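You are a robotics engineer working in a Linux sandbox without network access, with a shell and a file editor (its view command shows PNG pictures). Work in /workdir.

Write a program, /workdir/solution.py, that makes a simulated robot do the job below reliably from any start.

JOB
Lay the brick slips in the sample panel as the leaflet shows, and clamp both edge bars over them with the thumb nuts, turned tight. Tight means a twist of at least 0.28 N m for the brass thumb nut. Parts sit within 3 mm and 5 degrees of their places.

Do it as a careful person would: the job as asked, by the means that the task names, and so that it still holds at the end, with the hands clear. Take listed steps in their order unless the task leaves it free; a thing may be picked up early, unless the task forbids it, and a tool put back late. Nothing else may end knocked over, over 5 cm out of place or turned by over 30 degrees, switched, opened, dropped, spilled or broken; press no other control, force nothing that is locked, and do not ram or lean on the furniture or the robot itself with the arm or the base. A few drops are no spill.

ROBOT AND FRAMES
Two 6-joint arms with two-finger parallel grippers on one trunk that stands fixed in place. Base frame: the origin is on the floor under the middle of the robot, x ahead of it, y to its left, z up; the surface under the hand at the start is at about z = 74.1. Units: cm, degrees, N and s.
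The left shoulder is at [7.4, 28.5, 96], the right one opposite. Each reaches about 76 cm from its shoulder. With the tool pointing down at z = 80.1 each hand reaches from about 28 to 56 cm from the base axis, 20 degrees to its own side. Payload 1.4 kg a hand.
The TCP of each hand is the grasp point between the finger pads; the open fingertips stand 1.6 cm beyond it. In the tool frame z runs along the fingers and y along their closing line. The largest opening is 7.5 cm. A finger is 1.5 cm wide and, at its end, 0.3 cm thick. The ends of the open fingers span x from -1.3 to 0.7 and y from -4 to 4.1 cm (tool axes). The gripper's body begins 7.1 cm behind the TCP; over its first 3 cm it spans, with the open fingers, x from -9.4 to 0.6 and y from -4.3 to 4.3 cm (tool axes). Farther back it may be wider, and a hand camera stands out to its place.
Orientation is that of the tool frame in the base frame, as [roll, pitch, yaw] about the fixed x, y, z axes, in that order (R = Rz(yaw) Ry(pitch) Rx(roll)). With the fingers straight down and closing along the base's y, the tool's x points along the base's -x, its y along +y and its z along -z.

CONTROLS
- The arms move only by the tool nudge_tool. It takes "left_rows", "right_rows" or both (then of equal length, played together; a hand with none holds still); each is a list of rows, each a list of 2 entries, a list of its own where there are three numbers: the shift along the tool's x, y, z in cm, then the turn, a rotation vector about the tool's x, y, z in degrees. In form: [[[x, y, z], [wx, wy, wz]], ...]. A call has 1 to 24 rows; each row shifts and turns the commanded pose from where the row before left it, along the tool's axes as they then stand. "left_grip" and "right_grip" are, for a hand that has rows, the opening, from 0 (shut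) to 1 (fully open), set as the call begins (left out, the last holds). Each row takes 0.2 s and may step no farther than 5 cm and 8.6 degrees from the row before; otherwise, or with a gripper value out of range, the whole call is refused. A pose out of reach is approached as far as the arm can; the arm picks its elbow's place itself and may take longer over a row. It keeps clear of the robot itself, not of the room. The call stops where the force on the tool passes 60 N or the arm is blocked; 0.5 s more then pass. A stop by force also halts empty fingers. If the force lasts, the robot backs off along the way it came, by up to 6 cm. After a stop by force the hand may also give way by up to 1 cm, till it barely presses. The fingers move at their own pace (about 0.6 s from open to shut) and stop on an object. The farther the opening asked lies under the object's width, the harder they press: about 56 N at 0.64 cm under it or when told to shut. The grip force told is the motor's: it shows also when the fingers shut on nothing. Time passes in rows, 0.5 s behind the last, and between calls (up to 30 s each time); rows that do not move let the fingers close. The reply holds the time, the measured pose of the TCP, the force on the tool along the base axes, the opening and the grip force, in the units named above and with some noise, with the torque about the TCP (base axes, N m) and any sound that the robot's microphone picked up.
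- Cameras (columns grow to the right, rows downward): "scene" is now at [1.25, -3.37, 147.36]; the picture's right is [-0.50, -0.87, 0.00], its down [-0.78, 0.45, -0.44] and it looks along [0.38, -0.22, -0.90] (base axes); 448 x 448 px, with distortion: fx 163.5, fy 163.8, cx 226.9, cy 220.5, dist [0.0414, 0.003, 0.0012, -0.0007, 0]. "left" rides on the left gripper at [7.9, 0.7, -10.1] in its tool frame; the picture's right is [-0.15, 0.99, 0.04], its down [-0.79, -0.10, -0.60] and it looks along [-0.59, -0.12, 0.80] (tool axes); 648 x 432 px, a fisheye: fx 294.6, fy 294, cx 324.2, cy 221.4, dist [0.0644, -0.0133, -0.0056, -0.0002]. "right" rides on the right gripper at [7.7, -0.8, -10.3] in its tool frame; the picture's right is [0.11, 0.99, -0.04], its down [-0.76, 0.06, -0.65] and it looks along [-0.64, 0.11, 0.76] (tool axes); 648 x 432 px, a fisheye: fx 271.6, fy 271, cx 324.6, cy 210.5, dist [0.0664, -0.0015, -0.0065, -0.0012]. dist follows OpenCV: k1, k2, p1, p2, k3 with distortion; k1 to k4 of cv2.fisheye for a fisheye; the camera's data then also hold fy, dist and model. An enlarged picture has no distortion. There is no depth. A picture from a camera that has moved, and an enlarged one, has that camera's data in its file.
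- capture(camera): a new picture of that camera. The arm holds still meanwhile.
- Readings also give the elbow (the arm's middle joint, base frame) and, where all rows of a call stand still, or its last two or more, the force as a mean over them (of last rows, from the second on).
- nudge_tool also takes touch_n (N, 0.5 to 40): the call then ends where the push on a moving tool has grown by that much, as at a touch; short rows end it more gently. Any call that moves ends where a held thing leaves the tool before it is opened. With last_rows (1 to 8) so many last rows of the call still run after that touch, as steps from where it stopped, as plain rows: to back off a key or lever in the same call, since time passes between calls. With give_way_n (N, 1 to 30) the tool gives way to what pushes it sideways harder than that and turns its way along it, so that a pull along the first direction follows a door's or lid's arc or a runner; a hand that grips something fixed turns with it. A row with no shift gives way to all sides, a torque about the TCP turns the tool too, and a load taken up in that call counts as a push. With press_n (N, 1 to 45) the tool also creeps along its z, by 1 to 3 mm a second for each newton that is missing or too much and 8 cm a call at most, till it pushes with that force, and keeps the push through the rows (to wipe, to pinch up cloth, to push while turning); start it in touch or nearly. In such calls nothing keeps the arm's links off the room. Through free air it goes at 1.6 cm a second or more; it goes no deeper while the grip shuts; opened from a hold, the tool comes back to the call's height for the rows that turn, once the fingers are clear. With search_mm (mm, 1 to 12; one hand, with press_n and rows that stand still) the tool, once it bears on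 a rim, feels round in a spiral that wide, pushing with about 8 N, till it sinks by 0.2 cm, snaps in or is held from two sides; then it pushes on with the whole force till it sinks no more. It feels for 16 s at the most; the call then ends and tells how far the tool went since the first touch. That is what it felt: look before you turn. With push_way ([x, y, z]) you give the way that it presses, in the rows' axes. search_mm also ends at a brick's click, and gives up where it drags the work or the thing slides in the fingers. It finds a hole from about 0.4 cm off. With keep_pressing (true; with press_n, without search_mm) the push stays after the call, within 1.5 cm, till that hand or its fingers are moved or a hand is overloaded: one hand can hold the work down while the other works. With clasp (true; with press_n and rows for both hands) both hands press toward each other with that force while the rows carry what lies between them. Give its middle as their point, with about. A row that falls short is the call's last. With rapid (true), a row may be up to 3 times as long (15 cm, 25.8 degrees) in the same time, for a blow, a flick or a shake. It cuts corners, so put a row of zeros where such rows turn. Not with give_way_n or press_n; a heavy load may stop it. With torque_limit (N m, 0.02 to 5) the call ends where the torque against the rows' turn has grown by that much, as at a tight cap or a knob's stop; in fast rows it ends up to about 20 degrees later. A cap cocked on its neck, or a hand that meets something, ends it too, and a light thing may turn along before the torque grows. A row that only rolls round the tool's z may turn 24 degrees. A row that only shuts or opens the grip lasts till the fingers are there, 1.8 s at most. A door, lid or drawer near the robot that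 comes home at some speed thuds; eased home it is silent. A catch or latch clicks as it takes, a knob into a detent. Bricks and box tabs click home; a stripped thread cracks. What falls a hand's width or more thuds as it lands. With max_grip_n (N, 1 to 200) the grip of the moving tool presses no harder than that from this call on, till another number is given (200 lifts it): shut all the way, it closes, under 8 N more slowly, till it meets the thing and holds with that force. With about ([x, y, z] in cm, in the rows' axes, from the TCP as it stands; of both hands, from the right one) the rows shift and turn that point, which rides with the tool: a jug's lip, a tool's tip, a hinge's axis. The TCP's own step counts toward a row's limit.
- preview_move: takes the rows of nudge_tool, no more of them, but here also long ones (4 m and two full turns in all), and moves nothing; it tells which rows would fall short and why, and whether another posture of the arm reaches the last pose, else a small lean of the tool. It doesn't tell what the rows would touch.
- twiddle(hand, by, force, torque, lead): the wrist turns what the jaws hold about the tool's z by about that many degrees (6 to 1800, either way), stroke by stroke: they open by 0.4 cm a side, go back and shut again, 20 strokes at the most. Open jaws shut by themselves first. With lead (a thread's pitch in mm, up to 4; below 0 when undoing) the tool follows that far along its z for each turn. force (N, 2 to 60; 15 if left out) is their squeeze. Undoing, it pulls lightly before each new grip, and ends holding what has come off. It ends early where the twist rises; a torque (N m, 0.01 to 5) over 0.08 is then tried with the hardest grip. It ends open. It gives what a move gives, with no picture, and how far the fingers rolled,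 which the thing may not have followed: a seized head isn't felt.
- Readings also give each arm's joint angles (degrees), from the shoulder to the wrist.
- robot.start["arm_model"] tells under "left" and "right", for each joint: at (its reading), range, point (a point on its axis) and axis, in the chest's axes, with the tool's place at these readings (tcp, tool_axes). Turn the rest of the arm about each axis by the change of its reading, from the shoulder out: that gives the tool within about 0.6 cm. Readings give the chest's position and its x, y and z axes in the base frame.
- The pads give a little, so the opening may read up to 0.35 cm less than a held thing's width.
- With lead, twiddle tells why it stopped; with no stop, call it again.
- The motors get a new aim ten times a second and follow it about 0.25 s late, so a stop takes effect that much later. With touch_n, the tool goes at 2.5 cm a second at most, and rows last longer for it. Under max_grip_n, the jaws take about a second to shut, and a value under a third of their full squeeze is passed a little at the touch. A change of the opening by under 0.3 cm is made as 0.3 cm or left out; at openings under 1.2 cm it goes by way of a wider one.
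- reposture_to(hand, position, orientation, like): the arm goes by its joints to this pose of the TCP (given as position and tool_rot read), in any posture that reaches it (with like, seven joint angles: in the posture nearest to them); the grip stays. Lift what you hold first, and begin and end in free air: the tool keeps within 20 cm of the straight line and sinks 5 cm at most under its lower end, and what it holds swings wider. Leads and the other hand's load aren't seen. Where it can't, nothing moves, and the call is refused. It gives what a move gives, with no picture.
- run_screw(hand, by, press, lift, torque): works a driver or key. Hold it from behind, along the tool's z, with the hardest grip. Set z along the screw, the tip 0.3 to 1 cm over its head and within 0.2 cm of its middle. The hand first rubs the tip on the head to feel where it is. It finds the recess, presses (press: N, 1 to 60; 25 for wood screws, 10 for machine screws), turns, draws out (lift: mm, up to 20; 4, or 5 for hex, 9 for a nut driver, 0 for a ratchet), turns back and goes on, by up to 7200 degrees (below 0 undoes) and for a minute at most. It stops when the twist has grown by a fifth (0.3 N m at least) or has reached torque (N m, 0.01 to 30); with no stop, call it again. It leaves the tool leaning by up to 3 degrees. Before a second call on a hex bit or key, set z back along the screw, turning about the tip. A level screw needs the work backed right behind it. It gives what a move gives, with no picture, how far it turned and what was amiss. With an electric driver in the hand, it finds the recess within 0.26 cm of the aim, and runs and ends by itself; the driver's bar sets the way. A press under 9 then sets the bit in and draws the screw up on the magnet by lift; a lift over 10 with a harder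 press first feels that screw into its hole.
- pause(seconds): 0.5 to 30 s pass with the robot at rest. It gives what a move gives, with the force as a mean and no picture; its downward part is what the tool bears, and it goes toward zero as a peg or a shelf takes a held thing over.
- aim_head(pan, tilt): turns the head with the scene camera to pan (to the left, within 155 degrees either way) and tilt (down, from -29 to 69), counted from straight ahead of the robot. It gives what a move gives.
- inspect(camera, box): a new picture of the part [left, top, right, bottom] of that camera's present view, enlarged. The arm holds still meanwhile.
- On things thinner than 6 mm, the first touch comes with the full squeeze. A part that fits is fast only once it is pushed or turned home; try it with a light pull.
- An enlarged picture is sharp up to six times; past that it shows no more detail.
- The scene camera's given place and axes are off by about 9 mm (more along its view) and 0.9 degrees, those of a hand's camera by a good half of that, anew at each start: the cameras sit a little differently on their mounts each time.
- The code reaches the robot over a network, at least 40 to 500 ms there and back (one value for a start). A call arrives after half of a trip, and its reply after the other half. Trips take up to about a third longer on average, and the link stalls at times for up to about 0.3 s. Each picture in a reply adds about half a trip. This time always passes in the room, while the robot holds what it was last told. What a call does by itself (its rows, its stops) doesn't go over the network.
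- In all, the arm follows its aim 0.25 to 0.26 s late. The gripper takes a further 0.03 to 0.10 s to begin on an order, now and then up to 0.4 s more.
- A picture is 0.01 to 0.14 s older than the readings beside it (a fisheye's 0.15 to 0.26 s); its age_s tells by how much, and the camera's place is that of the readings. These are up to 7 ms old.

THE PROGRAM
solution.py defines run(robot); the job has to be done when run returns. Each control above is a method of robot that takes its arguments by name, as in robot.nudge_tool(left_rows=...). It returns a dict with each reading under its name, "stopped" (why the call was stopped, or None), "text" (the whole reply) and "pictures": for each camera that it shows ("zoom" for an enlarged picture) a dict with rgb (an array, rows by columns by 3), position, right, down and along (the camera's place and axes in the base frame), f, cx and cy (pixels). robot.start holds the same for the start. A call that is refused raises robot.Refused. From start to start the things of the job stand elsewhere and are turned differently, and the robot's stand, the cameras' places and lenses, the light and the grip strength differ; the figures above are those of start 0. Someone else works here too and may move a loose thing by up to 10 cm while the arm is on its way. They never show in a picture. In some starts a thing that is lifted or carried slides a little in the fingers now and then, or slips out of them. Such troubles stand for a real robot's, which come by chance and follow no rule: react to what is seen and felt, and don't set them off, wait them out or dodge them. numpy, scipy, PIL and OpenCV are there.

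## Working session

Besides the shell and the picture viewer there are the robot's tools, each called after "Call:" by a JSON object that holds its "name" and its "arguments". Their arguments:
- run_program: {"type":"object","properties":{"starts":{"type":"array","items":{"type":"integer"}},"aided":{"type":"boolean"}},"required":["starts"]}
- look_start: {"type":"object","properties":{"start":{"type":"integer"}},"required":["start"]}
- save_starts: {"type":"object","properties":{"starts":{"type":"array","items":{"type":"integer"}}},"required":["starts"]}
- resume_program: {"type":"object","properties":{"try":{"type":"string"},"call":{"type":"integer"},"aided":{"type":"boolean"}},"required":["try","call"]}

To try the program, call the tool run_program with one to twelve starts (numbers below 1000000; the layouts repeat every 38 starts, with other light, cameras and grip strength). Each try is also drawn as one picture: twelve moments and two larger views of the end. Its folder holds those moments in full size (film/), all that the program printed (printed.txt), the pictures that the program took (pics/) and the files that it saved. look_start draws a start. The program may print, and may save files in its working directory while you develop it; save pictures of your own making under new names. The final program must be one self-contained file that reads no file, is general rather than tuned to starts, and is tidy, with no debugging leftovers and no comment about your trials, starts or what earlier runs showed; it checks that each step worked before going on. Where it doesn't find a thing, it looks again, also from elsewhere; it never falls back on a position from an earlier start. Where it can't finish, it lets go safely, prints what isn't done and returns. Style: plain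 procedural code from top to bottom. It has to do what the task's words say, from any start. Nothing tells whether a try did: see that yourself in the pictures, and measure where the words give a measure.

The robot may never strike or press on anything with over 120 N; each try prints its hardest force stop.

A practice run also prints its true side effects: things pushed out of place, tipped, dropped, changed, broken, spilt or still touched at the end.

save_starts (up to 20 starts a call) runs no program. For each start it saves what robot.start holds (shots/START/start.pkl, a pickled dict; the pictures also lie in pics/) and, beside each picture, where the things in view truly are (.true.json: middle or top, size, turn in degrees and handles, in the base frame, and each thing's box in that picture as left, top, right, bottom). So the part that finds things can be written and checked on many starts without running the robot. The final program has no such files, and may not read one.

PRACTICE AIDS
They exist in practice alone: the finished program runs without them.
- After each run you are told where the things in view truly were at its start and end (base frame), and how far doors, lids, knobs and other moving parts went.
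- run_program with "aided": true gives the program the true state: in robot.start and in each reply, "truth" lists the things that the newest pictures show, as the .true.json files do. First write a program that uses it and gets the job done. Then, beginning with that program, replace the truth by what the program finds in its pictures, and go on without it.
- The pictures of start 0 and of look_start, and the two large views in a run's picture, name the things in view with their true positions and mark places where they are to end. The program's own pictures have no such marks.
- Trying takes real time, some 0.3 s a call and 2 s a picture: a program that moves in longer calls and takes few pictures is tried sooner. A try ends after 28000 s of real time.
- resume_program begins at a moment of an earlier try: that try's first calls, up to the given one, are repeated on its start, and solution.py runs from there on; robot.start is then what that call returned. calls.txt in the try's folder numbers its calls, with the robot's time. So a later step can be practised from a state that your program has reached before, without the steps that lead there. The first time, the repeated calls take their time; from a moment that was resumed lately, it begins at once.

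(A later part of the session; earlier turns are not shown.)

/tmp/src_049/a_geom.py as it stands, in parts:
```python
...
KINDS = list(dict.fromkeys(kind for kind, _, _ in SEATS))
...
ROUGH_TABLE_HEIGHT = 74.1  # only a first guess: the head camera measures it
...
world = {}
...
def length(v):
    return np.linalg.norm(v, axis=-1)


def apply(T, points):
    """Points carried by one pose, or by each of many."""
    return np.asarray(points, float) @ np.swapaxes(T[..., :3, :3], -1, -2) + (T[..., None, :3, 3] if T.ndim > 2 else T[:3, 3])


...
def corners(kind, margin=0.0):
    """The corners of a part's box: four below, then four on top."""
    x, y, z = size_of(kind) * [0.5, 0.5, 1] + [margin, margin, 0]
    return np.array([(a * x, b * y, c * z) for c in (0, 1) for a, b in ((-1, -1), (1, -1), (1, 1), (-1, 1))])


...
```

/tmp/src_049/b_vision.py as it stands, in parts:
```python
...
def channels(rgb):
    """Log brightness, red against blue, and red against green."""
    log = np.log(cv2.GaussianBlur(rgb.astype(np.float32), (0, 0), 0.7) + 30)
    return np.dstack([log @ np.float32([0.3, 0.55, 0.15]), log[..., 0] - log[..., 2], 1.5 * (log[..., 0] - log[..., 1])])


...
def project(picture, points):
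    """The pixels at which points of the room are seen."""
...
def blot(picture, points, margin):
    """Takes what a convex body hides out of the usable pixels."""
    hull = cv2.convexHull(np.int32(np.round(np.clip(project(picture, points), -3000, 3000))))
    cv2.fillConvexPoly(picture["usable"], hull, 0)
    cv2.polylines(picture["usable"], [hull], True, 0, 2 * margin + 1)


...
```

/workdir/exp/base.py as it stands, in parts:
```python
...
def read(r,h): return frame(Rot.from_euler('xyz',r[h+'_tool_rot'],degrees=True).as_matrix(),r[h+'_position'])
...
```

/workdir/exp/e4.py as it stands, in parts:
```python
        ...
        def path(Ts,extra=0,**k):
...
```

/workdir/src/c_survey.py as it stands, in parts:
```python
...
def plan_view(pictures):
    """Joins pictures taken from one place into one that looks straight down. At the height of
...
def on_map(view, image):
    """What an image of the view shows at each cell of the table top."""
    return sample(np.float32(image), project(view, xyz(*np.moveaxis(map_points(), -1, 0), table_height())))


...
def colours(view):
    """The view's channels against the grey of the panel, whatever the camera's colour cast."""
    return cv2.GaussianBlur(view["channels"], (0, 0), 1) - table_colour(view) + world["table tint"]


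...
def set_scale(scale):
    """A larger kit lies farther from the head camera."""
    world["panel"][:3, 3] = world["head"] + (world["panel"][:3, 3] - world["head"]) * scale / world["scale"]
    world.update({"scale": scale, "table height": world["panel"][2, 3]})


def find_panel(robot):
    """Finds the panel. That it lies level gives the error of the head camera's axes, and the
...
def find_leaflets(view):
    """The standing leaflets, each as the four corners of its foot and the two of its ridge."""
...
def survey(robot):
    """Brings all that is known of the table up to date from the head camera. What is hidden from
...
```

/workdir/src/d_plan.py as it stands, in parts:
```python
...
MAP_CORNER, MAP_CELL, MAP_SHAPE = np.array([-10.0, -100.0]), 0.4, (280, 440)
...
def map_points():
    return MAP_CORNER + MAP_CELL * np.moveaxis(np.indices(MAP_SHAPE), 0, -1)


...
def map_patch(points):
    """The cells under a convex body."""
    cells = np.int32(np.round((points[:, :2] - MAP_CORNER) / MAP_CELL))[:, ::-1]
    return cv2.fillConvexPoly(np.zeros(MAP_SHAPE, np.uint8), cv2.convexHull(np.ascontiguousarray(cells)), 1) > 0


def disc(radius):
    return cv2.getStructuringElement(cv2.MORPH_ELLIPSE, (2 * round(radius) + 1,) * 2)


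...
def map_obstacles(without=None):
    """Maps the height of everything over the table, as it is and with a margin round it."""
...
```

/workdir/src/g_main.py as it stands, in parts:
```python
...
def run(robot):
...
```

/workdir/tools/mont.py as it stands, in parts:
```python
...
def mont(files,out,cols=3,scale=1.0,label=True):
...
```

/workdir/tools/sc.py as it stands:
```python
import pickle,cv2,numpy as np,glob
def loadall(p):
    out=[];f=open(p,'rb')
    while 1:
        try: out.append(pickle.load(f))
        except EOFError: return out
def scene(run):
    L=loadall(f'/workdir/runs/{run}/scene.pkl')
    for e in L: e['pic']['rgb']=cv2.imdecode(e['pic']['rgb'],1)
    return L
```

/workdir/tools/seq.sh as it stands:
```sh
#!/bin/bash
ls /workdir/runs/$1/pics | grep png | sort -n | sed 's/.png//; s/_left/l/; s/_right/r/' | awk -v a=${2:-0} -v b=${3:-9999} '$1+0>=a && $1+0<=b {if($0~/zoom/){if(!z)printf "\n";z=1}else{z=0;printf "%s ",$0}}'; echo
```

```bash
cd /workdir; tools/seq.sh 064_start1015; cat tools/mont.py; cat tools/cand.py; cat exp/q1.py
```

```text
000l 000r 000_scene 
023l 024l 027l 029l 032l 034l 037l 040l 048r 049r 052r 054r 057r 059r 062r 064r 067r 072r 075r 
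090r 094r 098r 103l 108r 111r 113r 120l 126r 132l 137r 139r 143r 145r 149r 154r 166r 
176r 180r 183r 188l 192r 195r 197r 203l 208r 214l 216l 218l 223l 225l 228l 233l 238l 250l 
260r 263r 266r 271l 275r 277r 279r 285l 290r 296l 300r 302r 309r 312r 316r 319r 324r 336r 
345r 348r 352r 356l 360r 362r 365r 370l 375r 381l 387r 389r 393r 397r 401r 404r 409r 420r 
430r 433r 436r 440l 444r 447r 449r 454l 459r 465l 467l 469l 473l 476l 480l 482l 487l 499l 
508r 511r 514r 518l 523r 525r 527r 532l 537r 543l 545l 547l 551l 553l 557l 560l 565l 576l 
586r 589r 592r 596l 600r 603r 605r 610l 615r 620l 626r 628r 633r 635r 639r 644r 649r 660r 
669r 673r 676r 680l 684r 686r 688r 693l 699r 704l 
713r 716r 719r 723l 728r 730r 732r 737l 742r 747l 
757r 760r 763r 767l 771r 773r 776r 781l 787r 792l 
801r 804r 807r 811l 815r 817r 821r 826l 831r 836l 
845r 851l 857r 861l 865r 867r 869r 874l 879r 884l 
894r 896r 902r 905r 909r 911r 916r 927r 
937l 939l 943l 945l 948l 952l 960l 963l 
973l 975l 980l 983l 993r 995r 1001r 1004r 1008r 1013r 1021r 1024r 
1033r 1035r 1042r 1045r 1049r 1053r 
1136l 1139l 1145l 1147l 1150l 1153l 

import sys,cv2,numpy as np
def mont(files,out,cols=3,scale=1.0,label=True):
    ims=[cv2.imread(f) if isinstance(f,str) else f for f in files]
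    ims=[cv2.resize(i,None,fx=scale,fy=scale,interpolation=cv2.INTER_CUBIC if scale>1 else cv2.INTER_AREA) for i in ims]
    H=max(i.shape[0] for i in ims);W=max(i.shape[1] for i in ims)
    rows=(len(ims)+cols-1)//cols
    M=np.zeros((rows*H,cols*W,3),np.uint8)
    for k,i in enumerate(ims):
        M[k//cols*H:k//cols*H+i.shape[0],k%cols*W:k%cols*W+i.shape[1]]=i
        if label and isinstance(files[k],str): cv2.putText(M,files[k].split('/')[-1][:-4],(k%cols*W+3,k//cols*H+12),0,0.45,(0,0,255),1)
    cv2.imwrite(out,M)
if __name__=='__main__':
    mont(sys.argv[4:],sys.argv[1],int(sys.argv[2]),float(sys.argv[3]))
import glob,gzip,pickle,sys
for f in sorted(glob.glob('/workdir/src/[a-g]_*.py')): exec(open(f).read())
np.set_printoptions(suppress=True,precision=2,linewidth=170)
def views(run):
    f=gzip.open(run+'/cand.pkl.gz')
    while True:
        try: e=pickle.load(f)
        except EOFError: return
        world.clear();world.update(e['world']);v=e['view'];v['channels']=channels(v['rgb']);yield e,v
BARS={16:[(19.3,5.0,98),(21.2,-20.2,94)],9:[(18.5,-14.1,85),(16.9,-38.9,86)]};PAN={16:(36.3,-10.1),9:(33.7,-26.0)}
if __name__=='__main__':
  for run in sorted(glob.glob('/workdir/runs/062_*')):
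    lay=int(run.split('start')[1])%38
    for i,(e,view) in enumerate(views(run)):
        if i>4: break
        kind='edge bar';maps,colour=edge_maps(view),colours(view);least_clear,least_score,least_seen,least_coloured=SIGNS[kind]
        coloured,edges=has_colour(kind,colour)&(view['usable']>0),part_edges(kind,FAR_ABOVE,False)
        for b in BARS[lay]:
            p=np.array(b[:2])+world['panel'][:2,3]-PAN[lay]
            T0=pose(xyz(*p,table_height()),(0,0,b[2]))
            if share(view,view['usable'],kind,T0)<0.55: continue
            g=best_places(maps,edges,np.arange(0,180,3),length(map_points()-p)<3,0)
            if not len(g): print(run[-5:],i,b,'none');continue
            T,score=fit(view,g[0],lambda _:edges,(0.4,0.4,0.5,0,0,2));seen=share(view,view['usable'],kind,T)
            print(run[-4:],i,b[1],(T[:3,3]-T0[:3,3]).round(1),'sc %.2f seen %.2f col %.2f'%(score,seen,share(view,coloured,kind,T)/max(seen,.01)),np.median(sample(colour,top_pixels(view,kind,T)).reshape(-1,3),0),'tint',world['table tint'])

class Enough(BaseException): pass
_cand = candidates
def candidates(view, lenience):
    r = _cand(view, lenience)
    if world['gauged']:
        pickle.dump(dict(n=_N[0], len=lenience, view={k: v for k, v in view.items() if k != 'channels'}, truth=_LAST.get('truth'),
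                         world={k: v for k, v in world.items() if k not in ('heights', 'heights with margin', 'backdrop')}), gzip.open('cand.pkl.gz', 'ab'))
    return r
def seat_one(robot, kind):
    for x, y in SEARCH_PLACES:
        keep = world['parts']
        map_obstacles(); world['parts'] = []
        with suppress(Trouble): search(robot, xyz(x, y + world["panel"][1, 3], table_height()))
        world['parts'] = keep
    raise Enough
def look_over(robot):
    map_obstacles(); park_all(robot); survey(robot)
_run = run
def run(robot):
    with suppress(Enough): _run(Spy(robot))
```

View /workdir/runs/064_start1015/film.png

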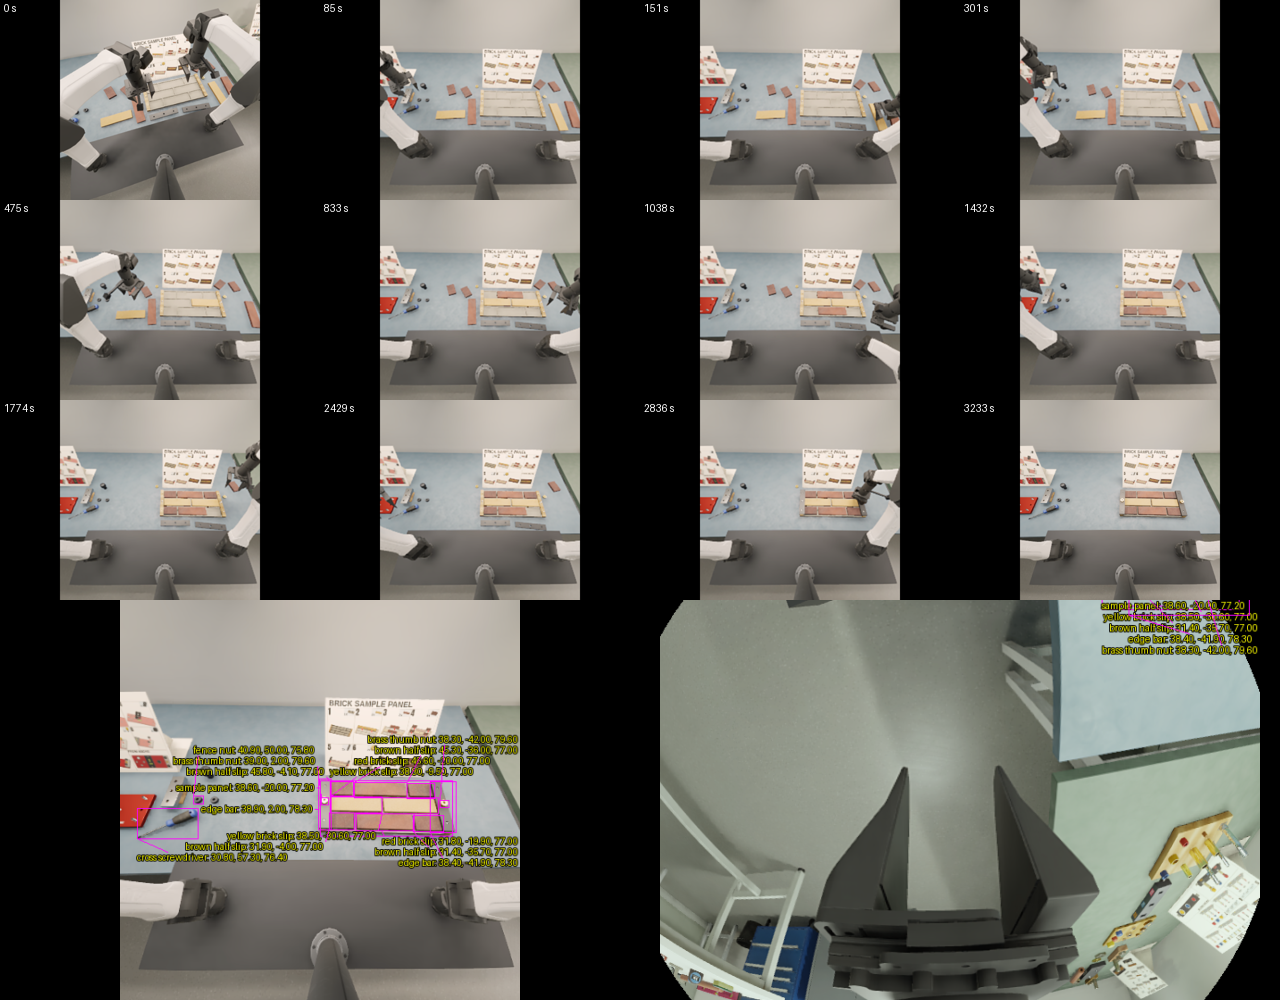

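```bash
cd /workdir; cat src/d_plan.py | sed -n 1,120p; cat runs/064_start1015/pics/009_zoom.json; cat runs/064_start1015/pics/000_scene.json; ls runs/064_start1015/pics | grep zoom.png | sort -n | sed 's/_zoom.png//' | tr '\n' ' '; ls tools
```

```text
# ---------------------------------------------------------------- free space

# Maps of the table have x along their rows and y along their columns.
MAP_CORNER, MAP_CELL, MAP_SHAPE = np.array([-10.0, -100.0]), 0.4, (280, 440)
# The robot's trunk above the table, and two corners of its plate, which overhangs the table.
TRUNK = np.array([(x, y, z) for x in (-10, 13.5) for y in (-40.5, 40.5) for z in (78, 92)])
TRUNK_PLATE = (-10, -45.4, 77.5), (17.1, 45.4, 85)
# The front, side and top of the zone that the controller keeps the arms out of, and its underside.
TRUNK_ZONE, TRUNK_ZONE_FLOOR = np.array([16.3, 44.6, 87.5]), 78
TRAVEL_HEIGHT = 8.5


def map_points():
    return MAP_CORNER + MAP_CELL * np.moveaxis(np.indices(MAP_SHAPE), 0, -1)


def map_value(grid, points):
    cell = np.clip(np.round((points[..., :2] - MAP_CORNER) / MAP_CELL).astype(int), 0, np.array(MAP_SHAPE) - 1)
    return grid[cell[..., 0], cell[..., 1]]


def map_patch(points):
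    """The cells under a convex body."""
    cells = np.int32(np.round((points[:, :2] - MAP_CORNER) / MAP_CELL))[:, ::-1]
    return cv2.fillConvexPoly(np.zeros(MAP_SHAPE, np.uint8), cv2.convexHull(np.ascontiguousarray(cells)), 1) > 0


def disc(radius):
    return cv2.getStructuringElement(cv2.MORPH_ELLIPSE, (2 * round(radius) + 1,) * 2)


def heights_of(bodies):
    return np.max([map_patch(body) * (body[:, 2].max() - table_height()) for body in bodies], 0)


def panel_heights():
    return heights_of([apply(world["panel"] @ T, corners(kind)) for kind, T in panel_solids() + [("panel", np.eye(4))]])


def map_obstacles(without=None):
    """Maps the height of everything over the table, as it is and with a margin round it."""
    loose = [apply(part["pose"], corners(part["kind"])) for part in world["parts"] if part is not without]
    shoulders = [shoulder(hand) + xyz((-4, 4, 4, -4), (-4, -4, 4, 4), 4) for hand in SIDE]
    heights = np.maximum(heights_of(loose + shoulders + [TRUNK]), np.maximum(world["clutter"], panel_heights() if "panel" in world else 0))
    world["heights"], world["heights with margin"] = heights, cv2.dilate(heights, disc(1.6 / MAP_CELL))
    world["room"] = (cv2.distanceTransform(np.uint8(heights == 0), cv2.DIST_L2, 5) - 0.5) * MAP_CELL


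def room_round(kind, T):
    """How far a part at each of these poses would be from the nearest other thing."""
    x, y, _ = corners(kind)[2]
    footprint = xyz(*np.meshgrid(np.linspace(-x, x, int(2 + 1.3 * x)), np.linspace(-y, y, int(2 + y)))).reshape(-1, 3)
    return map_value(world["room"], apply(T, footprint)).min(-1)


def finger_points(opening):
    outline = [(0.6, 0.3, 1.6), (-0.8, 0.3, 1.5), (-2.0, 0.2, -0.3), (0.7, 0.5, 0), (-3.9, 0.3, -3.4), (0.7, 2.0, -4.7)]
    return np.array([(x, way * (y + opening / 2), z) for way in (-1, 1) for x, y, z in outline])


def body_points(hand, T, joints, opening):
    """The outermost points of the camera (four), the gripper and the wrist's motors, for each hand pose."""
    gripper = [(x, way * y, z) for x in (-9.4, -4.4, 0.6) for way in (-1, 1) for y, z in ((opening / 2 + 2.55, -5), (4.3, -7.3))]
    gripper += [(1.5, 0, -4), (1.2, 0, -8), (2.5, 0, -19)]
    camera = [arms[hand]["mount"][:3, 3] + (x, y, z) for x, z in ((0.9, 0.7), (2.4, -1.2)) for y in (-1.2, 1.2)]
    motors = [(-11, y, z) for y, z in ((0, 3), (0, -3), (3, 0), (-3, 0))] + [(x, y, z) for x, z in ((-5, 0), (-4, -8), (4, -8), (4, 2)) for y in (-4, 4)]
    wrist = pose(apply(T, [-WRIST_TO_TCP])[:, 0], xyz(z=-SIDE[hand] * joints[:, 0])) @ pose(turn=xyz(y=joints[:, 1:4].sum(1)))
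    return np.concatenate([apply(T, camera + gripper), apply(wrist, motors)], 1)


def room_to_trunk(hand, joints, opening, sink):
    """How far the hand, as its joints read, stays out of the zone round the trunk."""
    T = link_poses(hand, joints)[-1]
    points = np.concatenate([body_points(hand, T, joints, opening), apply(T, finger_points(opening))], 1)
    beyond = xyz(points[..., 0], np.abs(points[..., 1]), points[..., 2] - sink) - TRUNK_ZONE
    beyond[:, :4] += 1
    return np.maximum(beyond.max(-1), TRUNK_ZONE_FLOOR - points[..., 2]).min(-1)


def strain(hand, T, opening=FULL_OPENING, sink=0.5):
    """How awkward each hand pose is: infinite where it is out of reach or would touch something.
    The arm may have to be commanded lower by sink."""
    joints, spare = readings_for(hand, T)
    read_and_true = np.array([joints, joints + joint_errors(arms[hand]["errors"], joints)])
    leeway = np.minimum(read_and_true - JOINT_RANGE[:, 0], JOINT_RANGE[:, 1] - read_and_true).min((0, -1))
    fine = (spare > 0.25) & (leeway > 2)
    cost = np.full(spare.shape, np.inf)
    T, joints, spare, leeway = T[fine], joints[fine], spare[fine], leeway[fine]
    fingers, body = apply(T, finger_points(opening)), body_points(hand, T, joints, opening)
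    finger_room = (fingers[..., 2] - map_value(world["heights"], fingers)).min(-1) - table_height()
    body_room = (body[..., 2] - map_value(world["heights with margin"], body)).min(-1) - table_height()
    near, trunk_room = T[:, 0, 3] < 36, np.full(len(T), 9.0)
    trunk_room[near] = room_to_trunk(hand, joints[near], opening, sink)
    awkward = (4 * np.exp(-spare) + 3 * np.exp(-leeway / 6) + np.maximum(spare - 30, 0) / 4
               + 6 * np.exp(-np.abs(body_room) / 1.2) + 7 * np.exp(-np.abs(trunk_room)))
    for barred in arms[hand]["barred"]:
        unlike = (((T - barred) / [0.35, 0.35, 0.35, 6]) ** 2).sum((1, 2))
        awkward = np.where(unlike < 0.4, np.inf, np.maximum(awkward, 15 * np.exp(-unlike)))
    cost[fine] = np.where((finger_room > -0.25) & (body_room > 0.8) & (trunk_room > 0.3), awkward, np.inf)
    return cost


def tip_pose(place, yaw=0, tilt=0, roll=0):
    """The hand with its fingertips at a place, pointing ahead along yaw by tilt from straight down."""
    return pose(place, xyz(z=yaw)) @ pose(turn=-xyz(y=tilt)) @ pose(turn=xyz(z=roll)) @ DOWN @ pose(-FINGERTIP)


def to_polar(hand, T):
    """A hand pose as seen from the shoulder: bearing, radius, height and turn from straight down."""
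    tip = apply(T, FINGERTIP) - shoulder(hand)
    bearing = np.degrees(np.arctan2(tip[1], tip[0]))
    return np.r_[bearing, length(tip[:2]), tip[2], turn_of(pose(turn=(0, 0, -bearing)) @ T @ DOWN)]


def from_polar(hand, polar):
    swing = pose(shoulder(hand), xyz(z=polar[..., 0]))
    return swing @ pose(xyz(polar[..., 1], 0, polar[..., 2]), polar[..., 3:]) @ DOWN @ pose(-FINGERTIP)


def tip_height(T):
{"position": [2.7, 0.0, 147.84], "right": [0.0005, -1.0, 0.0], "down": [-0.8667, -0.0004, -0.4989], "along": [0.4989, 0.0002, -0.8667], "f": 540.6, "cx": 544.5, "cy": 189.4, "age_s": 0.105}{"position": [1.94, -1.9, 147.4], "right": [-0.2786, -0.9604, 0.0], "down": [-0.8604, 0.2496, -0.4444], "along": [0.4268, -0.1238, -0.8958], "f": 230.6, "cx": 237.4, "cy": 219.3, "fy": 229.8, "dist": [0.0683, -0.0351, 0.0005, -0.0004, 0], "model": "radial", "age_s": 0.113}009 011 012 013 014 016 017 018 082 084 085 086 170 171 172 173 253 254 255 256 339 340 341 342 423 424 425 426 502 503 504 505 580 581 582 583 663 664 665 666 707 708 709 710 750 751 752 753 795 796 797 798 839 840 841 842 888 889 890 891 930 931 932 933 966 967 968 969 1027 1028 1029 1030 1130 1131 1132 1133 1229 1230 1231 1232 cand.py
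cases.py
ed.py
ends.py
ev.sh
fin.sh
final.py
fits.py
fr.py
fz.py
jumps.py
lg.sh
mk.sh
mont.py
nut2.py
nutt.py
replay.py
sc.py
seq.sh
simplan.py
srch.py
st.py
sv.py
svall.py
truth.py
tw.py
v0.py
v1.py
```

Call:
{"name": "save_starts", "arguments": {"starts": [1015,1013,1019]}}

```text
shots/1015: start.pkl, pics/000_scene.true.json, pics/000_right.true.json, pics/000_left.true.json
shots/1013: start.pkl, pics/000_scene.true.json, pics/000_right.true.json, pics/000_left.true.json
shots/1019: start.pkl, pics/000_scene.true.json, pics/000_right.true.json, pics/000_left.true.json
```

```bash
cd /workdir; cat tools/replay.py; echo ------; cat tools/svall.py; echo -----; cat tools/sv.py; echo ----; python3 -c "
import json
for t in json.load(open('shots/1015/pics/000_scene.true.json'))['things']: print({k:v for k,v in t.items() if k!='box'})
"
```

```text
exec(open('/workdir/tools/srch.py').read())
import re
for r in sys.argv[1:]:
    L=scene(r);restore(r,0);world.update({"nuts' turn":False,'parts':[]})
    S=[(int(m[1]),eval(m[2])) for l in open(f'/workdir/runs/{r}/out.txt') if (m:=re.match(r'\[(\d+) t\d+\] SURVEY (\[.*?\])',l))]
    g=[int(l[1:].split()[0]) for l in open(f'/workdir/runs/{r}/out.txt') if 'GAUGED' in l][0]
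    for n,seats in S:
        if n<g: continue
        pics=[e['pic'] for e in L if n-4<e['n']<=n]
        head_view=lambda rb: plan_view([dict(q,camera=world['head error']@q['camera']) for q in map(prepared,pics)])
        world['seated']={s:seat_pose(s) for s in seats};map_obstacles();survey(None)
        if world["nuts' turn"]:
            v=head_view(None)
            for lf in world['leaflets']: blot(v,lf,3)
            print(r,n,len(seats),[p['pose'][:2,3] for p in world['parts']],'stray',[(round(a,2),T[:2,3]) for a,_,T in stray_nuts(v)])
------
exec(open('/workdir/tools/sv.py').read())
ims=[]
for s in ([int(a) if a.isdigit() else a for a in sys.argv[1:]] or sorted(RUNS)):
    tp=setup(s);t=time.time();survey(None);print(s,*compare(tp),'%.1f'%(time.time()-t))
    ims.append(draw_world(head_view(None)));cv2.putText(ims[-1],str(s),(5,40),0,1.4,(0,0,255),3)
mont(ims,'/tmp/a.png',*((4,.45) if len(ims)>6 else (2,.8)))
-----
import sys,glob,pickle,time
sys.path.insert(0,'/workdir/tools')
from sc import *; from mont import mont; from truth import truth
for f in sorted(glob.glob('/workdir/src/[a-g]_*.py')): exec(compile(open(f).read(),f,'exec'))
heading=lambda T: np.degrees(np.arctan2(T[..., 1, 0], T[..., 0, 0]))
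np.set_printoptions(suppress=True,precision=2,linewidth=170)
NAMES = {'yellow brick slip': 'yellow slip', 'red brick slip': 'red slip', 'brown half slip': 'half slip', 'edge bar': 'edge bar', 'brass thumb nut': 'thumb nut'}
def tpose(t): return pose(t['centre'][:2] + [t['foot_top_z'][0]], (0, 0, t['yaw'] + (90 if t['name'] == 'edge bar' else 0)))
RUNS={}
for r in sorted(glob.glob('/workdir/runs/*/scene.pkl')):
    r=r.split('/')[-2]
    if 33<=int(r[:3])<=35: RUNS[int(r.split('start')[1])]=r
def case(s,k=0):
    L=scene(RUNS[s] if isinstance(s,int) else s)
    tr={}
    for e in L[k:k+(4 if k==0 else 3)]:
        for t in e['truth'] or []:
            if 'centre' in t: tr[(t['name'],tuple(t['centre']))]=t
    return [e['pic'] for e in L[k:k+3]],list(tr.values())
def fresh():
    world.clear();world.update({"scale": 1.0, "table height": 74.1, "parts": [], "seated": {}, "slack": set(), "clutter": np.zeros(MAP_SHAPE),"table": map_points()[...,0]>25});map_obstacles()
def setup(s,k=0):
    global head_view
    import os
    fresh();pics,tr=case(s);world['head error']=np.eye(4)
    head_view=lambda r: plan_view([dict(q,camera=world['head error']@q['camera']) for q in map(prepared,pics)])
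    pan=[t for t in tr if t['name']=='sample panel'][0]
    fn=f'/tmp/pan_{s}.pkl'
    if os.path.exists(fn): world.update(pickle.load(open(fn,'rb')))
    else: find_panel(None);pickle.dump(world,open(fn,'wb'))
    v=head_view(None);world['table tint']=table_colour(v)-top_colour(v,'panel',world['panel'])
    if not os.environ.get('ROUGH'): set_scale(pan['size'][0]/45.2)
    P=tpose(pan);map_obstacles()
    if P[:3,0]@world['panel'][:3,0]<0: P=P@pose(turn=(0,0,180))
    if k: pics,tr=case(s,k)
    r=world['scale']/(pan['size'][0]/45.2);out=[]
    for t in tr:
        if t['name'] in NAMES:
            T=inv(P)@tpose(t);T[:3,3]*=r;out.append((NAMES[t['name']],world['panel']@T))
    return out
def draw_world(v):
    im=v['rgb'][...,::-1].copy();im[v['usable']==0]//=2
    col=dict(zip(KINDS,[(0,255,255),(0,0,255),(255,0,255),(255,255,0),(0,255,0)]))
    for p in world['parts']: cv2.polylines(im,[np.int32(project(v,apply(p['pose'],corners(p['kind'])[4:])).round())],True,col[p['kind']],2)
    for m,c in ((world['table'],(0,200,0)),(world['clutter']>0,(255,0,0))):
        for o in cv2.findContours(np.uint8(m),cv2.RETR_LIST,1)[0]:
            P=MAP_CORNER+MAP_CELL*o[:,0,::-1];cv2.polylines(im,[np.int32(project(v,xyz(*P.T,table_height())))],True,c,2)
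    return im[500:110:-1,::-1].copy()
def compare(tp):
    miss=[(k,T[:2,3].round().tolist()) for k,T in tp if not any(p['kind']==k and length(gap(T,p['pose'])[:3])<1.3 for p in world['parts']) and T[2,3]<table_height()+.5]
    extra=[(p['kind'],p['pose'][:3,3].round(1).tolist()) for p in world['parts'] if not any(p['kind']==k and length(gap(T,p['pose'])[:3])<1.3 for k,T in tp)]
    err=[min([length(gap(T,p['pose'])[:3]) for k,T in tp]) for p in world['parts']]
    return 'miss',miss,'extra',extra,'err %.2f'%max(err+[0])
import gzip
def states(run):
    f=gzip.open(f'/workdir/runs/{run}/states.pkl.gz');L=[]
    try:
        while 1:L.append(pickle.load(f))
    except EOFError: return L
----
{'name': 'sample panel', 'centre': [38.6, -20.0, 77.2], 'size': [46.9, 21.6, 4.6], 'yaw': -91.0, 'tilt': 0, 'foot_top_z': [74.9, 79.5]}
{'name': 'yellow brick slip', 'centre': [29.2, 24.3, 75.7], 'size': [20.1, 5.9, 1.6], 'yaw': -87.0, 'tilt': 0, 'foot_top_z': [74.9, 76.5]}
{'name': 'yellow brick slip', 'centre': [28.6, -52.7, 75.7], 'size': [20.1, 5.9, 1.6], 'yaw': 3.0, 'tilt': 0, 'foot_top_z': [74.9, 76.5]}
{'name': 'red brick slip', 'centre': [32.0, 9.5, 75.7], 'size': [20.1, 5.9, 1.6], 'yaw': 4.0, 'tilt': 0, 'foot_top_z': [74.9, 76.5]}
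{'name': 'red brick slip', 'centre': [30.6, -64.0, 75.7], 'size': [20.1, 5.9, 1.6], 'yaw': -5.0, 'tilt': 0, 'foot_top_z': [74.9, 76.5]}
{'name': 'brown half slip', 'centre': [50.8, 27.5, 75.7], 'size': [9.5, 5.9, 1.6], 'yaw': -159.0, 'tilt': 0, 'foot_top_z': [74.9, 76.5]}
{'name': 'brown half slip', 'centre': [48.9, 15.2, 75.7], 'size': [9.5, 5.9, 1.6], 'yaw': -149.0, 'tilt': 0, 'foot_top_z': [74.9, 76.5]}
{'name': 'brown half slip', 'centre': [56.9, -47.0, 75.7], 'size': [9.5, 5.9, 1.6], 'yaw': -46.0, 'tilt': 0, 'foot_top_z': [74.9, 76.5]}
{'name': 'brown half slip', 'centre': [54.9, -58.5, 75.7], 'size': [9.5, 5.9, 1.6], 'yaw': 15.0, 'tilt': 0, 'foot_top_z': [74.9, 76.5]}
{'name': 'edge bar', 'centre': [23.2, -7.4, 75.5], 'size': [3.9, 20.7, 1.0], 'yaw': 1.0, 'tilt': 0, 'foot_top_z': [74.9, 76.0]}
{'name': 'edge bar', 'centre': [21.4, -31.7, 75.5], 'size': [3.9, 20.7, 1.0], 'yaw': -5.0, 'tilt': 0, 'foot_top_z': [74.9, 76.0]}
{'name': 'brass thumb nut', 'centre': [54.1, 6.7, 75.7], 'size': [2.7, 2.7, 1.6], 'yaw': 130.0, 'tilt': 0, 'foot_top_z': [74.9, 76.5]}
{'name': 'brass thumb nut', 'centre': [44.6, -47.7, 75.7], 'size': [2.7, 2.7, 1.6], 'yaw': 138.0, 'tilt': 0, 'foot_top_z': [74.9, 76.5]}
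{'name': 'leaflet', 'centre': [62.7, -18.7, 88.0], 'size': [41.2, 18.9, 26.0], 'yaw': -91.0, 'tilt': 0, 'foot_top_z': [74.9, 101.0]}
```

```bash
cd /workdir; cat > tools/un.py <<'E'
# replay surveys of an unaided run from its saved pictures
import sys,glob,json,os,pickle
sys.path.insert(0,'/workdir/tools')
from mont import mont
for f in sorted(glob.glob('/workdir/src/[a-g]_*.py')): exec(compile(open(f).read(),f,'exec'))
np.set_printoptions(suppress=True,precision=2,linewidth=170)
def load(f):
    d=json.load(open(f[:-4]+'.json'));d['rgb']=cv2.imread(f)[...,::-1].copy();return d
def groups(run):
    z=sorted(glob.glob(f'/workdir/runs/{run}/pics/*_zoom.png'),key=lambda f:int(os.path.basename(f).split('_')[0]))
    return [z[i:i+4] for i in range(0,len(z),4)]
def use(g):
    global head_view
    pics=[load(f) for f in g]
    head_view=lambda r: plan_view([dict(q,camera=world['head error']@q['camera']) for q in map(prepared,pics)])
def begin(run):
    G=groups(run);s=int(run.split('start')[1])
    world.clear()
    world.update({"scale": 1.0, "table height": ROUGH_TABLE_HEIGHT, "head error": np.eye(4), "parts": [], "seated": {},
                  "gauged": False, "nuts' turn": False, "clutter": np.zeros(MAP_SHAPE), "table": map_points()[..., 0] > 25})
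    map_obstacles();use(G[0]);find_panel(None);use(G[1]);map_obstacles();survey(None)
    size=[t['size'] for f in glob.glob(f'/workdir/shots/{s%38}/pics/*.true.json') for t in json.load(open(f))['things'] if t['name']=='sample panel'][0]
    set_scale(size[0]/45.2);world.update(parts=[],gauged=True);map_obstacles()
    return G
def draw_world(v):
    im=v['rgb'][...,::-1].copy();im[v['usable']==0]//=2
    col=dict(zip(KINDS,[(0,255,255),(0,0,255),(255,0,255),(255,255,0),(0,255,0)]))
    for p in world['parts']: cv2.polylines(im,[np.int32(project(v,apply(p['pose'],corners(p['kind'])[4:])).round())],True,col[p['kind']],1)
    return im[500:110:-1,::-1].copy()
E
cat > /tmp/t1.py <<'E'
exec(open('/workdir/tools/un.py').read())
G=begin('064_start1015');print(world['scale'],world['panel'][:3,3],world['table tint'])
ims=[]
for k in (2,10):
    use(G[k]);survey(None)
    print([(p['kind'],p['pose'][:2,3]) for p in world['parts']])
    v=head_view(None)
    for lf in world['leaflets']: blot(v,lf,3)
    ims.append(draw_world(v))
mont(ims,'/tmp/a.png',1,1.3)
E
python3 /tmp/t1.py
```

```text
1.0376106194690264 [ 38.07 -20.69  75.21] [-0.13 -0.15 -0.11]
[('red slip', array([ 30.09, -64.6 ])), ('red slip', array([31.29,  8.78])), ('half slip', array([ 54.31, -59.01])), ('half slip', array([ 56.25, -47.58])), ('half slip', array([49.92, 26.75])), ('yellow slip', array([ 28.08, -53.26])), ('half slip', array([47.99, 14.6 ])), ('edge bar', array([ 20.84, -32.35])), ('yellow slip', array([28.45, 23.56])), ('edge bar', array([22.62, -8.06])), ('thumb nut', array([53.3,  6.1])), ('thumb nut', array([ 44.08, -48.25]))]
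[('half slip', array([ 44.3 , -36.19])), ('edge bar', array([ 20.85, -32.35])), ('edge bar', array([22.62, -8.06])), ('thumb nut', array([53.3 ,  6.09])), ('thumb nut', array([ 44.07, -48.25])), ('yellow slip', array([ 37.96, -10.32])), ('red slip', array([ 44.55, -20.26])), ('half slip', array([44.6 , -4.86])), ('red slip', array([ 30.82, -20.47])), ('half slip', array([30.95, -4.76])), ('yellow slip', array([ 37.8 , -30.94])), ('half slip', array([ 54.31, -59.01]))]
```

View /tmp/a.png

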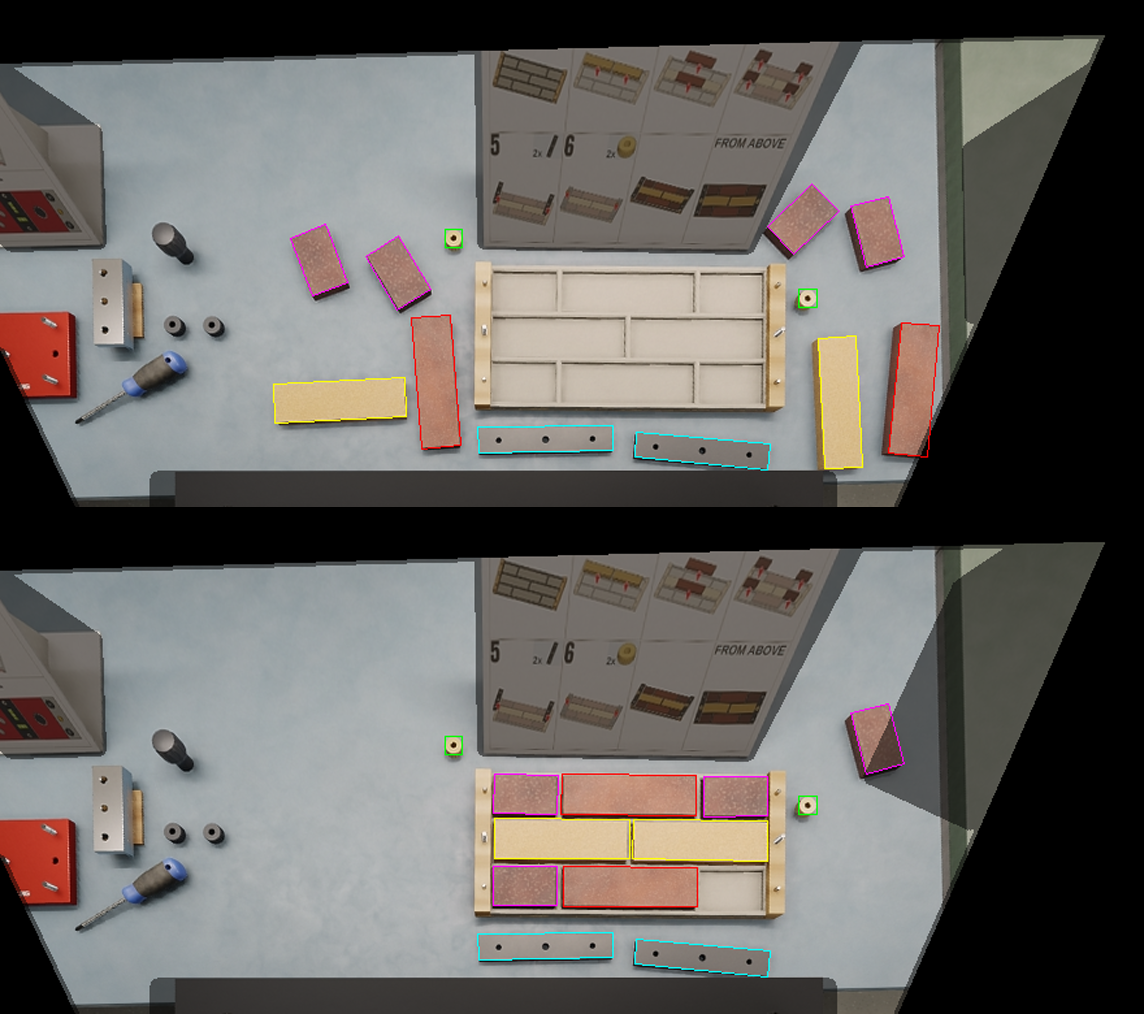

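```bash
cd /workdir; nproc; ls runs | awk -F_ '$1>=48' | wc -l; cat > /tmp/t2.py <<'E'
import os
os.environ['OMP_NUM_THREADS']='1';os.environ['OPENBLAS_NUM_THREADS']='1'
exec(open('/workdir/tools/un.py').read())
cv2.setNumThreads(1)
def job(run):
    fn=f'/tmp/lf/{run}.pkl'
    if os.path.exists(fn): return
    try:
        G=begin(run)
    except Exception as e:
        print(run,'ERR',e);return
    out=[]
    for k in range(1,len(G),3):
        if len(G[k])<4: continue
        use(G[k]);v=head_view(None)
        out.append({a:b for a,b in v.items() if a!='channels'})
    pickle.dump((dict(world),out),open(fn,'wb'))
os.makedirs('/tmp/lf',exist_ok=True)
from multiprocessing import Pool
runs=[r for r in sorted(os.listdir('/workdir/runs')) if int(r[:3])>=55 and len(glob.glob(f'/workdir/runs/{r}/pics/*zoom.png'))>=40]
print(len(runs))
with Pool(4) as p: p.map(job,runs,1)
E
time python3 /tmp/t2.py; du -sh /tmp/lf; df -h /tmp | tail -1
```

```text
2
98
41
541M	/tmp/lf
/dev/vda        252G   14G   68G  17% /
real	3m40.475s
user	7m2.038s
sys	0m4.682s
```

```bash
cd /workdir; cat > /tmp/t3.py <<'E'
exec(open('/workdir/tools/un.py').read())
rows=[]
for fn in sorted(glob.glob('/tmp/lf/*.pkl')):
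    w,V=pickle.load(open(fn,'rb'));world.clear();world.update(w)
    for k,view in enumerate(V):
        view['channels']=channels(view['rgb'])
        col=colours(view)
        colour, tint = on_map(view, col), world["table tint"][1:]
        busy=on_map(view,length(np.concatenate(np.gradient(col, axis=(0, 1)), -1)) > 0.02)>0.5
        paper = (length(colour[..., 1:] - 0.17 * tint) < 0.36 * length(tint)) & (colour[..., 0] > -0.25)
        seen=(on_map(view, view["usable"]) > 0.9)
        paper &= seen & ~map_patch(apply(world["panel"], corners("panel", 1.2)))
        for outline in cv2.findContours(cv2.morphologyEx(np.uint8(paper), cv2.MORPH_OPEN, np.ones((3, 3))), cv2.RETR_EXTERNAL, cv2.CHAIN_APPROX_SIMPLE)[0]:
            hull = MAP_CORNER + MAP_CELL * cv2.approxPolyDP(cv2.convexHull(outline), 2.5, True)[:, 0, ::-1]
            area=cv2.contourArea(outline) * MAP_CELL ** 2
            if area > 80 and hull[:, 0].min() > 35:
                m=cv2.erode(np.uint8(map_patch(hull)),disc(4))>0
                rows.append((fn[-8:-4],k,area,hull[:,0].min(),hull[:,1].min()-w['panel'][1,3],hull[:,1].max()-w['panel'][1,3],busy[m&seen].mean(),*np.median(colour[m&paper],0)))
pickle.dump(rows,open('/tmp/rows.pkl','wb'))
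for r in sorted(rows,key=lambda r:r[6])[:70]: print(r[0],r[1],np.array(r[2:]))
print(len(rows),np.histogram([r[6] for r in rows],np.arange(0,1.01,.05))[0])
E
time python3 /tmp/t3.py
```

```text
t218 0 [108.    50.   -71.17 -53.17   0.    -0.11  -0.01  -0.08]
t218 2 [115.36  50.4  -71.17 -53.17   0.    -0.13  -0.01  -0.08]
t218 3 [138.96  50.4  -71.17 -53.17   0.    -0.15  -0.01  -0.08]
1015 0 [211.04  42.   -66.91 -53.71   0.    -0.13  -0.02  -0.07]
1015 1 [226.    42.   -68.51 -53.71   0.    -0.14  -0.02  -0.08]
1015 2 [215.2   42.   -68.11 -53.71   0.    -0.15  -0.02  -0.07]
1015 3 [221.36  42.   -68.11 -53.71   0.    -0.16  -0.02  -0.07]
1015 4 [220.08  42.   -70.11 -53.71   0.    -0.16  -0.02  -0.08]
1015 5 [218.08  42.   -67.71 -53.71   0.    -0.16  -0.02  -0.08]
1015 6 [224.16  42.   -70.11 -53.71   0.    -0.17  -0.02  -0.08]
1016 0 [168.56  52.8  -70.94 -53.34   0.    -0.02  -0.01  -0.08]
1016 1 [182.72  51.2  -71.34 -53.74   0.    -0.03  -0.01  -0.08]
1016 2 [187.36  51.6  -71.34 -53.74   0.    -0.05  -0.01  -0.08]
1016 3 [175.84  50.8  -71.74 -53.74   0.    -0.07  -0.01  -0.08]
1016 4 [190.    52.   -71.34 -53.74   0.    -0.07  -0.01  -0.08]
1014 2 [81.68 70.4  75.39 80.99  0.06  0.11  0.02  0.01]
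1014 3 [82.4  70.8  75.39 80.99  0.06  0.1   0.02  0.01]
1014 0 [84.32 70.4  75.39 80.99  0.06  0.11  0.02  0.01]
1014 4 [84.16 70.8  75.39 80.99  0.06  0.1   0.02  0.01]
1014 1 [80.4  70.4  75.39 80.99  0.06  0.11  0.02  0.01]
1004 3 [102.08  68.8    0.59  12.19   0.07   0.11   0.03   0.  ]
1004 3 [168.32  58.4   -9.81  32.19   0.08   0.1    0.03  -0.  ]
1004 4 [118.48  58.4   -9.81  20.99   0.08   0.1    0.03   0.  ]
1004 5 [95.2  67.2  11.79 22.99  0.12  0.11  0.03  0.  ]
1004 2 [146.    58.4   -9.81  21.39   0.12   0.11   0.03  -0.  ]
1004 4 [141.04  66.4   22.19  36.59   0.12   0.11   0.03   0.  ]
1004 4 [86.48 66.8  11.79 21.79  0.13  0.11  0.03  0.  ]
1004 5 [137.04  66.4   22.59  36.59   0.14   0.11   0.03   0.  ]
1004 3 [293.6   64.4   11.79  36.59   0.18   0.11   0.03   0.  ]
1004 2 [308.64  64.4   11.79  37.39   0.23   0.12   0.03   0.  ]
1004 2 [228.8   67.2  -13.81  12.19   0.23   0.12   0.03  -0.  ]
1004 3 [ 96.72  69.2  -13.01   0.19   0.24   0.11   0.03   0.  ]
1007 3 [86.24 55.2  79.66 92.06  0.25 -0.06  0.   -0.01]
1007 3 [91.68 55.2  79.66 92.06  0.26 -0.06  0.   -0.01]
1002 0 [144.56  57.2   77.86  85.86   0.26  -0.04   0.01   0.  ]
1002 4 [141.92  57.2   78.26  85.86   0.26  -0.06   0.01   0.  ]
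1002 2 [144.16  57.2   78.26  85.86   0.26  -0.05   0.01   0.  ]
1002 3 [143.28  57.2   78.26  85.86   0.26  -0.05   0.01   0.  ]
1007 4 [85.52 55.2  79.66 92.46  0.26 -0.06  0.   -0.01]
1002 1 [144.24  57.2   77.86  85.86   0.26  -0.05   0.01   0.  ]
1002 5 [142.    57.2   78.26  85.86   0.26  -0.07   0.01   0.  ]
1007 2 [87.2  55.2  79.66 92.46  0.26 -0.06  0.   -0.01]
1002 0 [144.72  57.2   77.87  85.87   0.27  -0.05   0.01   0.  ]
1002 1 [144.08  57.2   78.27  85.87   0.27  -0.05   0.01   0.  ]
1002 2 [143.2   57.2   78.27  85.87   0.27  -0.06   0.01   0.  ]
1002 3 [142.24  57.2   78.27  85.87   0.27  -0.07   0.01   0.  ]
1002 4 [142.4   57.2   78.27  85.87   0.27  -0.07   0.01   0.  ]
1007 2 [92.08 55.2  79.66 92.46  0.27 -0.06  0.   -0.01]
1007 0 [87.04 55.2  79.26 92.46  0.27 -0.04  0.01 -0.01]
1007 0 [87.04 55.2  79.26 92.46  0.27 -0.04  0.01 -0.01]
1012 0 [1083.12   62.4   -28.82   21.58    0.28    0.08   -0.02   -0.01]
1012 2 [984.    62.4  -28.82  21.58   0.28   0.06  -0.02  -0.01]
t101 4 [1218.88   63.6   -34.     20.8     0.28    0.06    0.01    0.  ]
1012 3 [1082.4    62.4   -28.82   21.58    0.28    0.06   -0.02   -0.01]
1012 1 [1083.44   62.4   -28.82   21.58    0.28    0.07   -0.02   -0.01]
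t231 2 [1104.8    58.    -32.78   18.02    0.28    0.05    0.      0.  ]
t231 3 [1104.48   58.    -32.78   18.02    0.28    0.04    0.      0.  ]
t101 3 [1218.88   63.6   -34.     20.8     0.28    0.06    0.01    0.  ]
t231 0 [1105.84   58.    -32.78   18.02    0.28    0.06    0.      0.  ]
1012 4 [1082.4    62.4   -28.82   21.58    0.28    0.05   -0.02   -0.01]
t231 1 [1103.28   58.    -32.78   18.02    0.28    0.06    0.      0.  ]
t101 2 [1219.52   63.6   -34.     20.8     0.28    0.07    0.01    0.  ]
t101 1 [1219.52   63.6   -34.     20.8     0.28    0.09    0.01    0.  ]
t101 5 [1218.08   63.6   -34.     20.8     0.28    0.06    0.01    0.  ]
t101 0 [1218.72   63.6   -34.     20.8     0.28    0.09    0.01   -0.  ]
t231 4 [1103.92   58.    -32.78   18.02    0.28    0.04    0.      0.  ]
t101 1 [1201.04   63.6   -33.62   20.78    0.29    0.08    0.01   -0.  ]
1002 4 [1189.84   59.6   -20.94   33.46    0.29    0.03   -0.01   -0.  ]
1002 5 [1189.84   59.6   -20.94   33.46    0.29    0.03   -0.01   -0.  ]
1002 3 [1190.32   59.6   -20.94   33.46    0.29    0.04   -0.01   -0.  ]
400 [ 15   8   5   1   3  85 110  83  57  12  16   5   0   0   0   0   0   0   0   0]
real	0m10.935s
user	0m10.584s
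sys	0m1.056s
```

```bash
cd /workdir; cat > /tmp/t4.py <<'E'
exec(open('/workdir/tools/un.py').read())
ims=[]
for fn in sorted(glob.glob('/tmp/lf/*.pkl')):
    w,V=pickle.load(open(fn,'rb'));world.clear();world.update(w);world['parts']=[]
    s=int(fn.split('start')[1][:-4])
    T={t['name']:t for f in glob.glob(f'/workdir/shots/{s%38}/pics/*.true.json') for t in json.load(open(f))['things'] if t['name'] in('sample panel',) or (t['name']=='leaflet' and abs(t['centre'][1])<40)}
    out=[]
    for k,view in enumerate(V):
        view['channels']=channels(view['rgb'])
        L=find_leaflets(view)
        off=w['panel'][:2,3]-T['sample panel']['centre'][:2]
        if 'leaflet' in T:
            c=np.array(T['leaflet']['centre'][:2])+off
            near=[l for l in L if abs(l[:,1].mean()-c[1])<35]
            col=on_map(view,colours(view));m=(length(map_points()-c-(5,0))<8)&(on_map(view,view['usable'])>.9)
            pc=np.median(col[m&(col[...,0]>np.median(col[m][:,0]))],0);tint=w['table tint'][1:]
            out.append('%d/%d %.1f (%.2f)'%(len(near),len(L),min([length(l[:,:2].mean(0)-c) for l in L]+[99]),length(pc[1:]-.17*tint)/length(tint)))
        if s==1004 and k in (0,3):
            for lf in L: blot(view,lf,3)
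            ims.append(draw_world(view))
    print(s,w['table tint'],pc,' | '.join(out))
mont(ims,'/tmp/a.png',1,1.2)
E
python3 /tmp/t4.py
```

```text
Traceback (most recent call last):
  File "/tmp/t4.py", line 21, in <module>
    print(s,w['table tint'],pc,' | '.join(out))
                            ^^
NameError: name 'pc' is not defined
```

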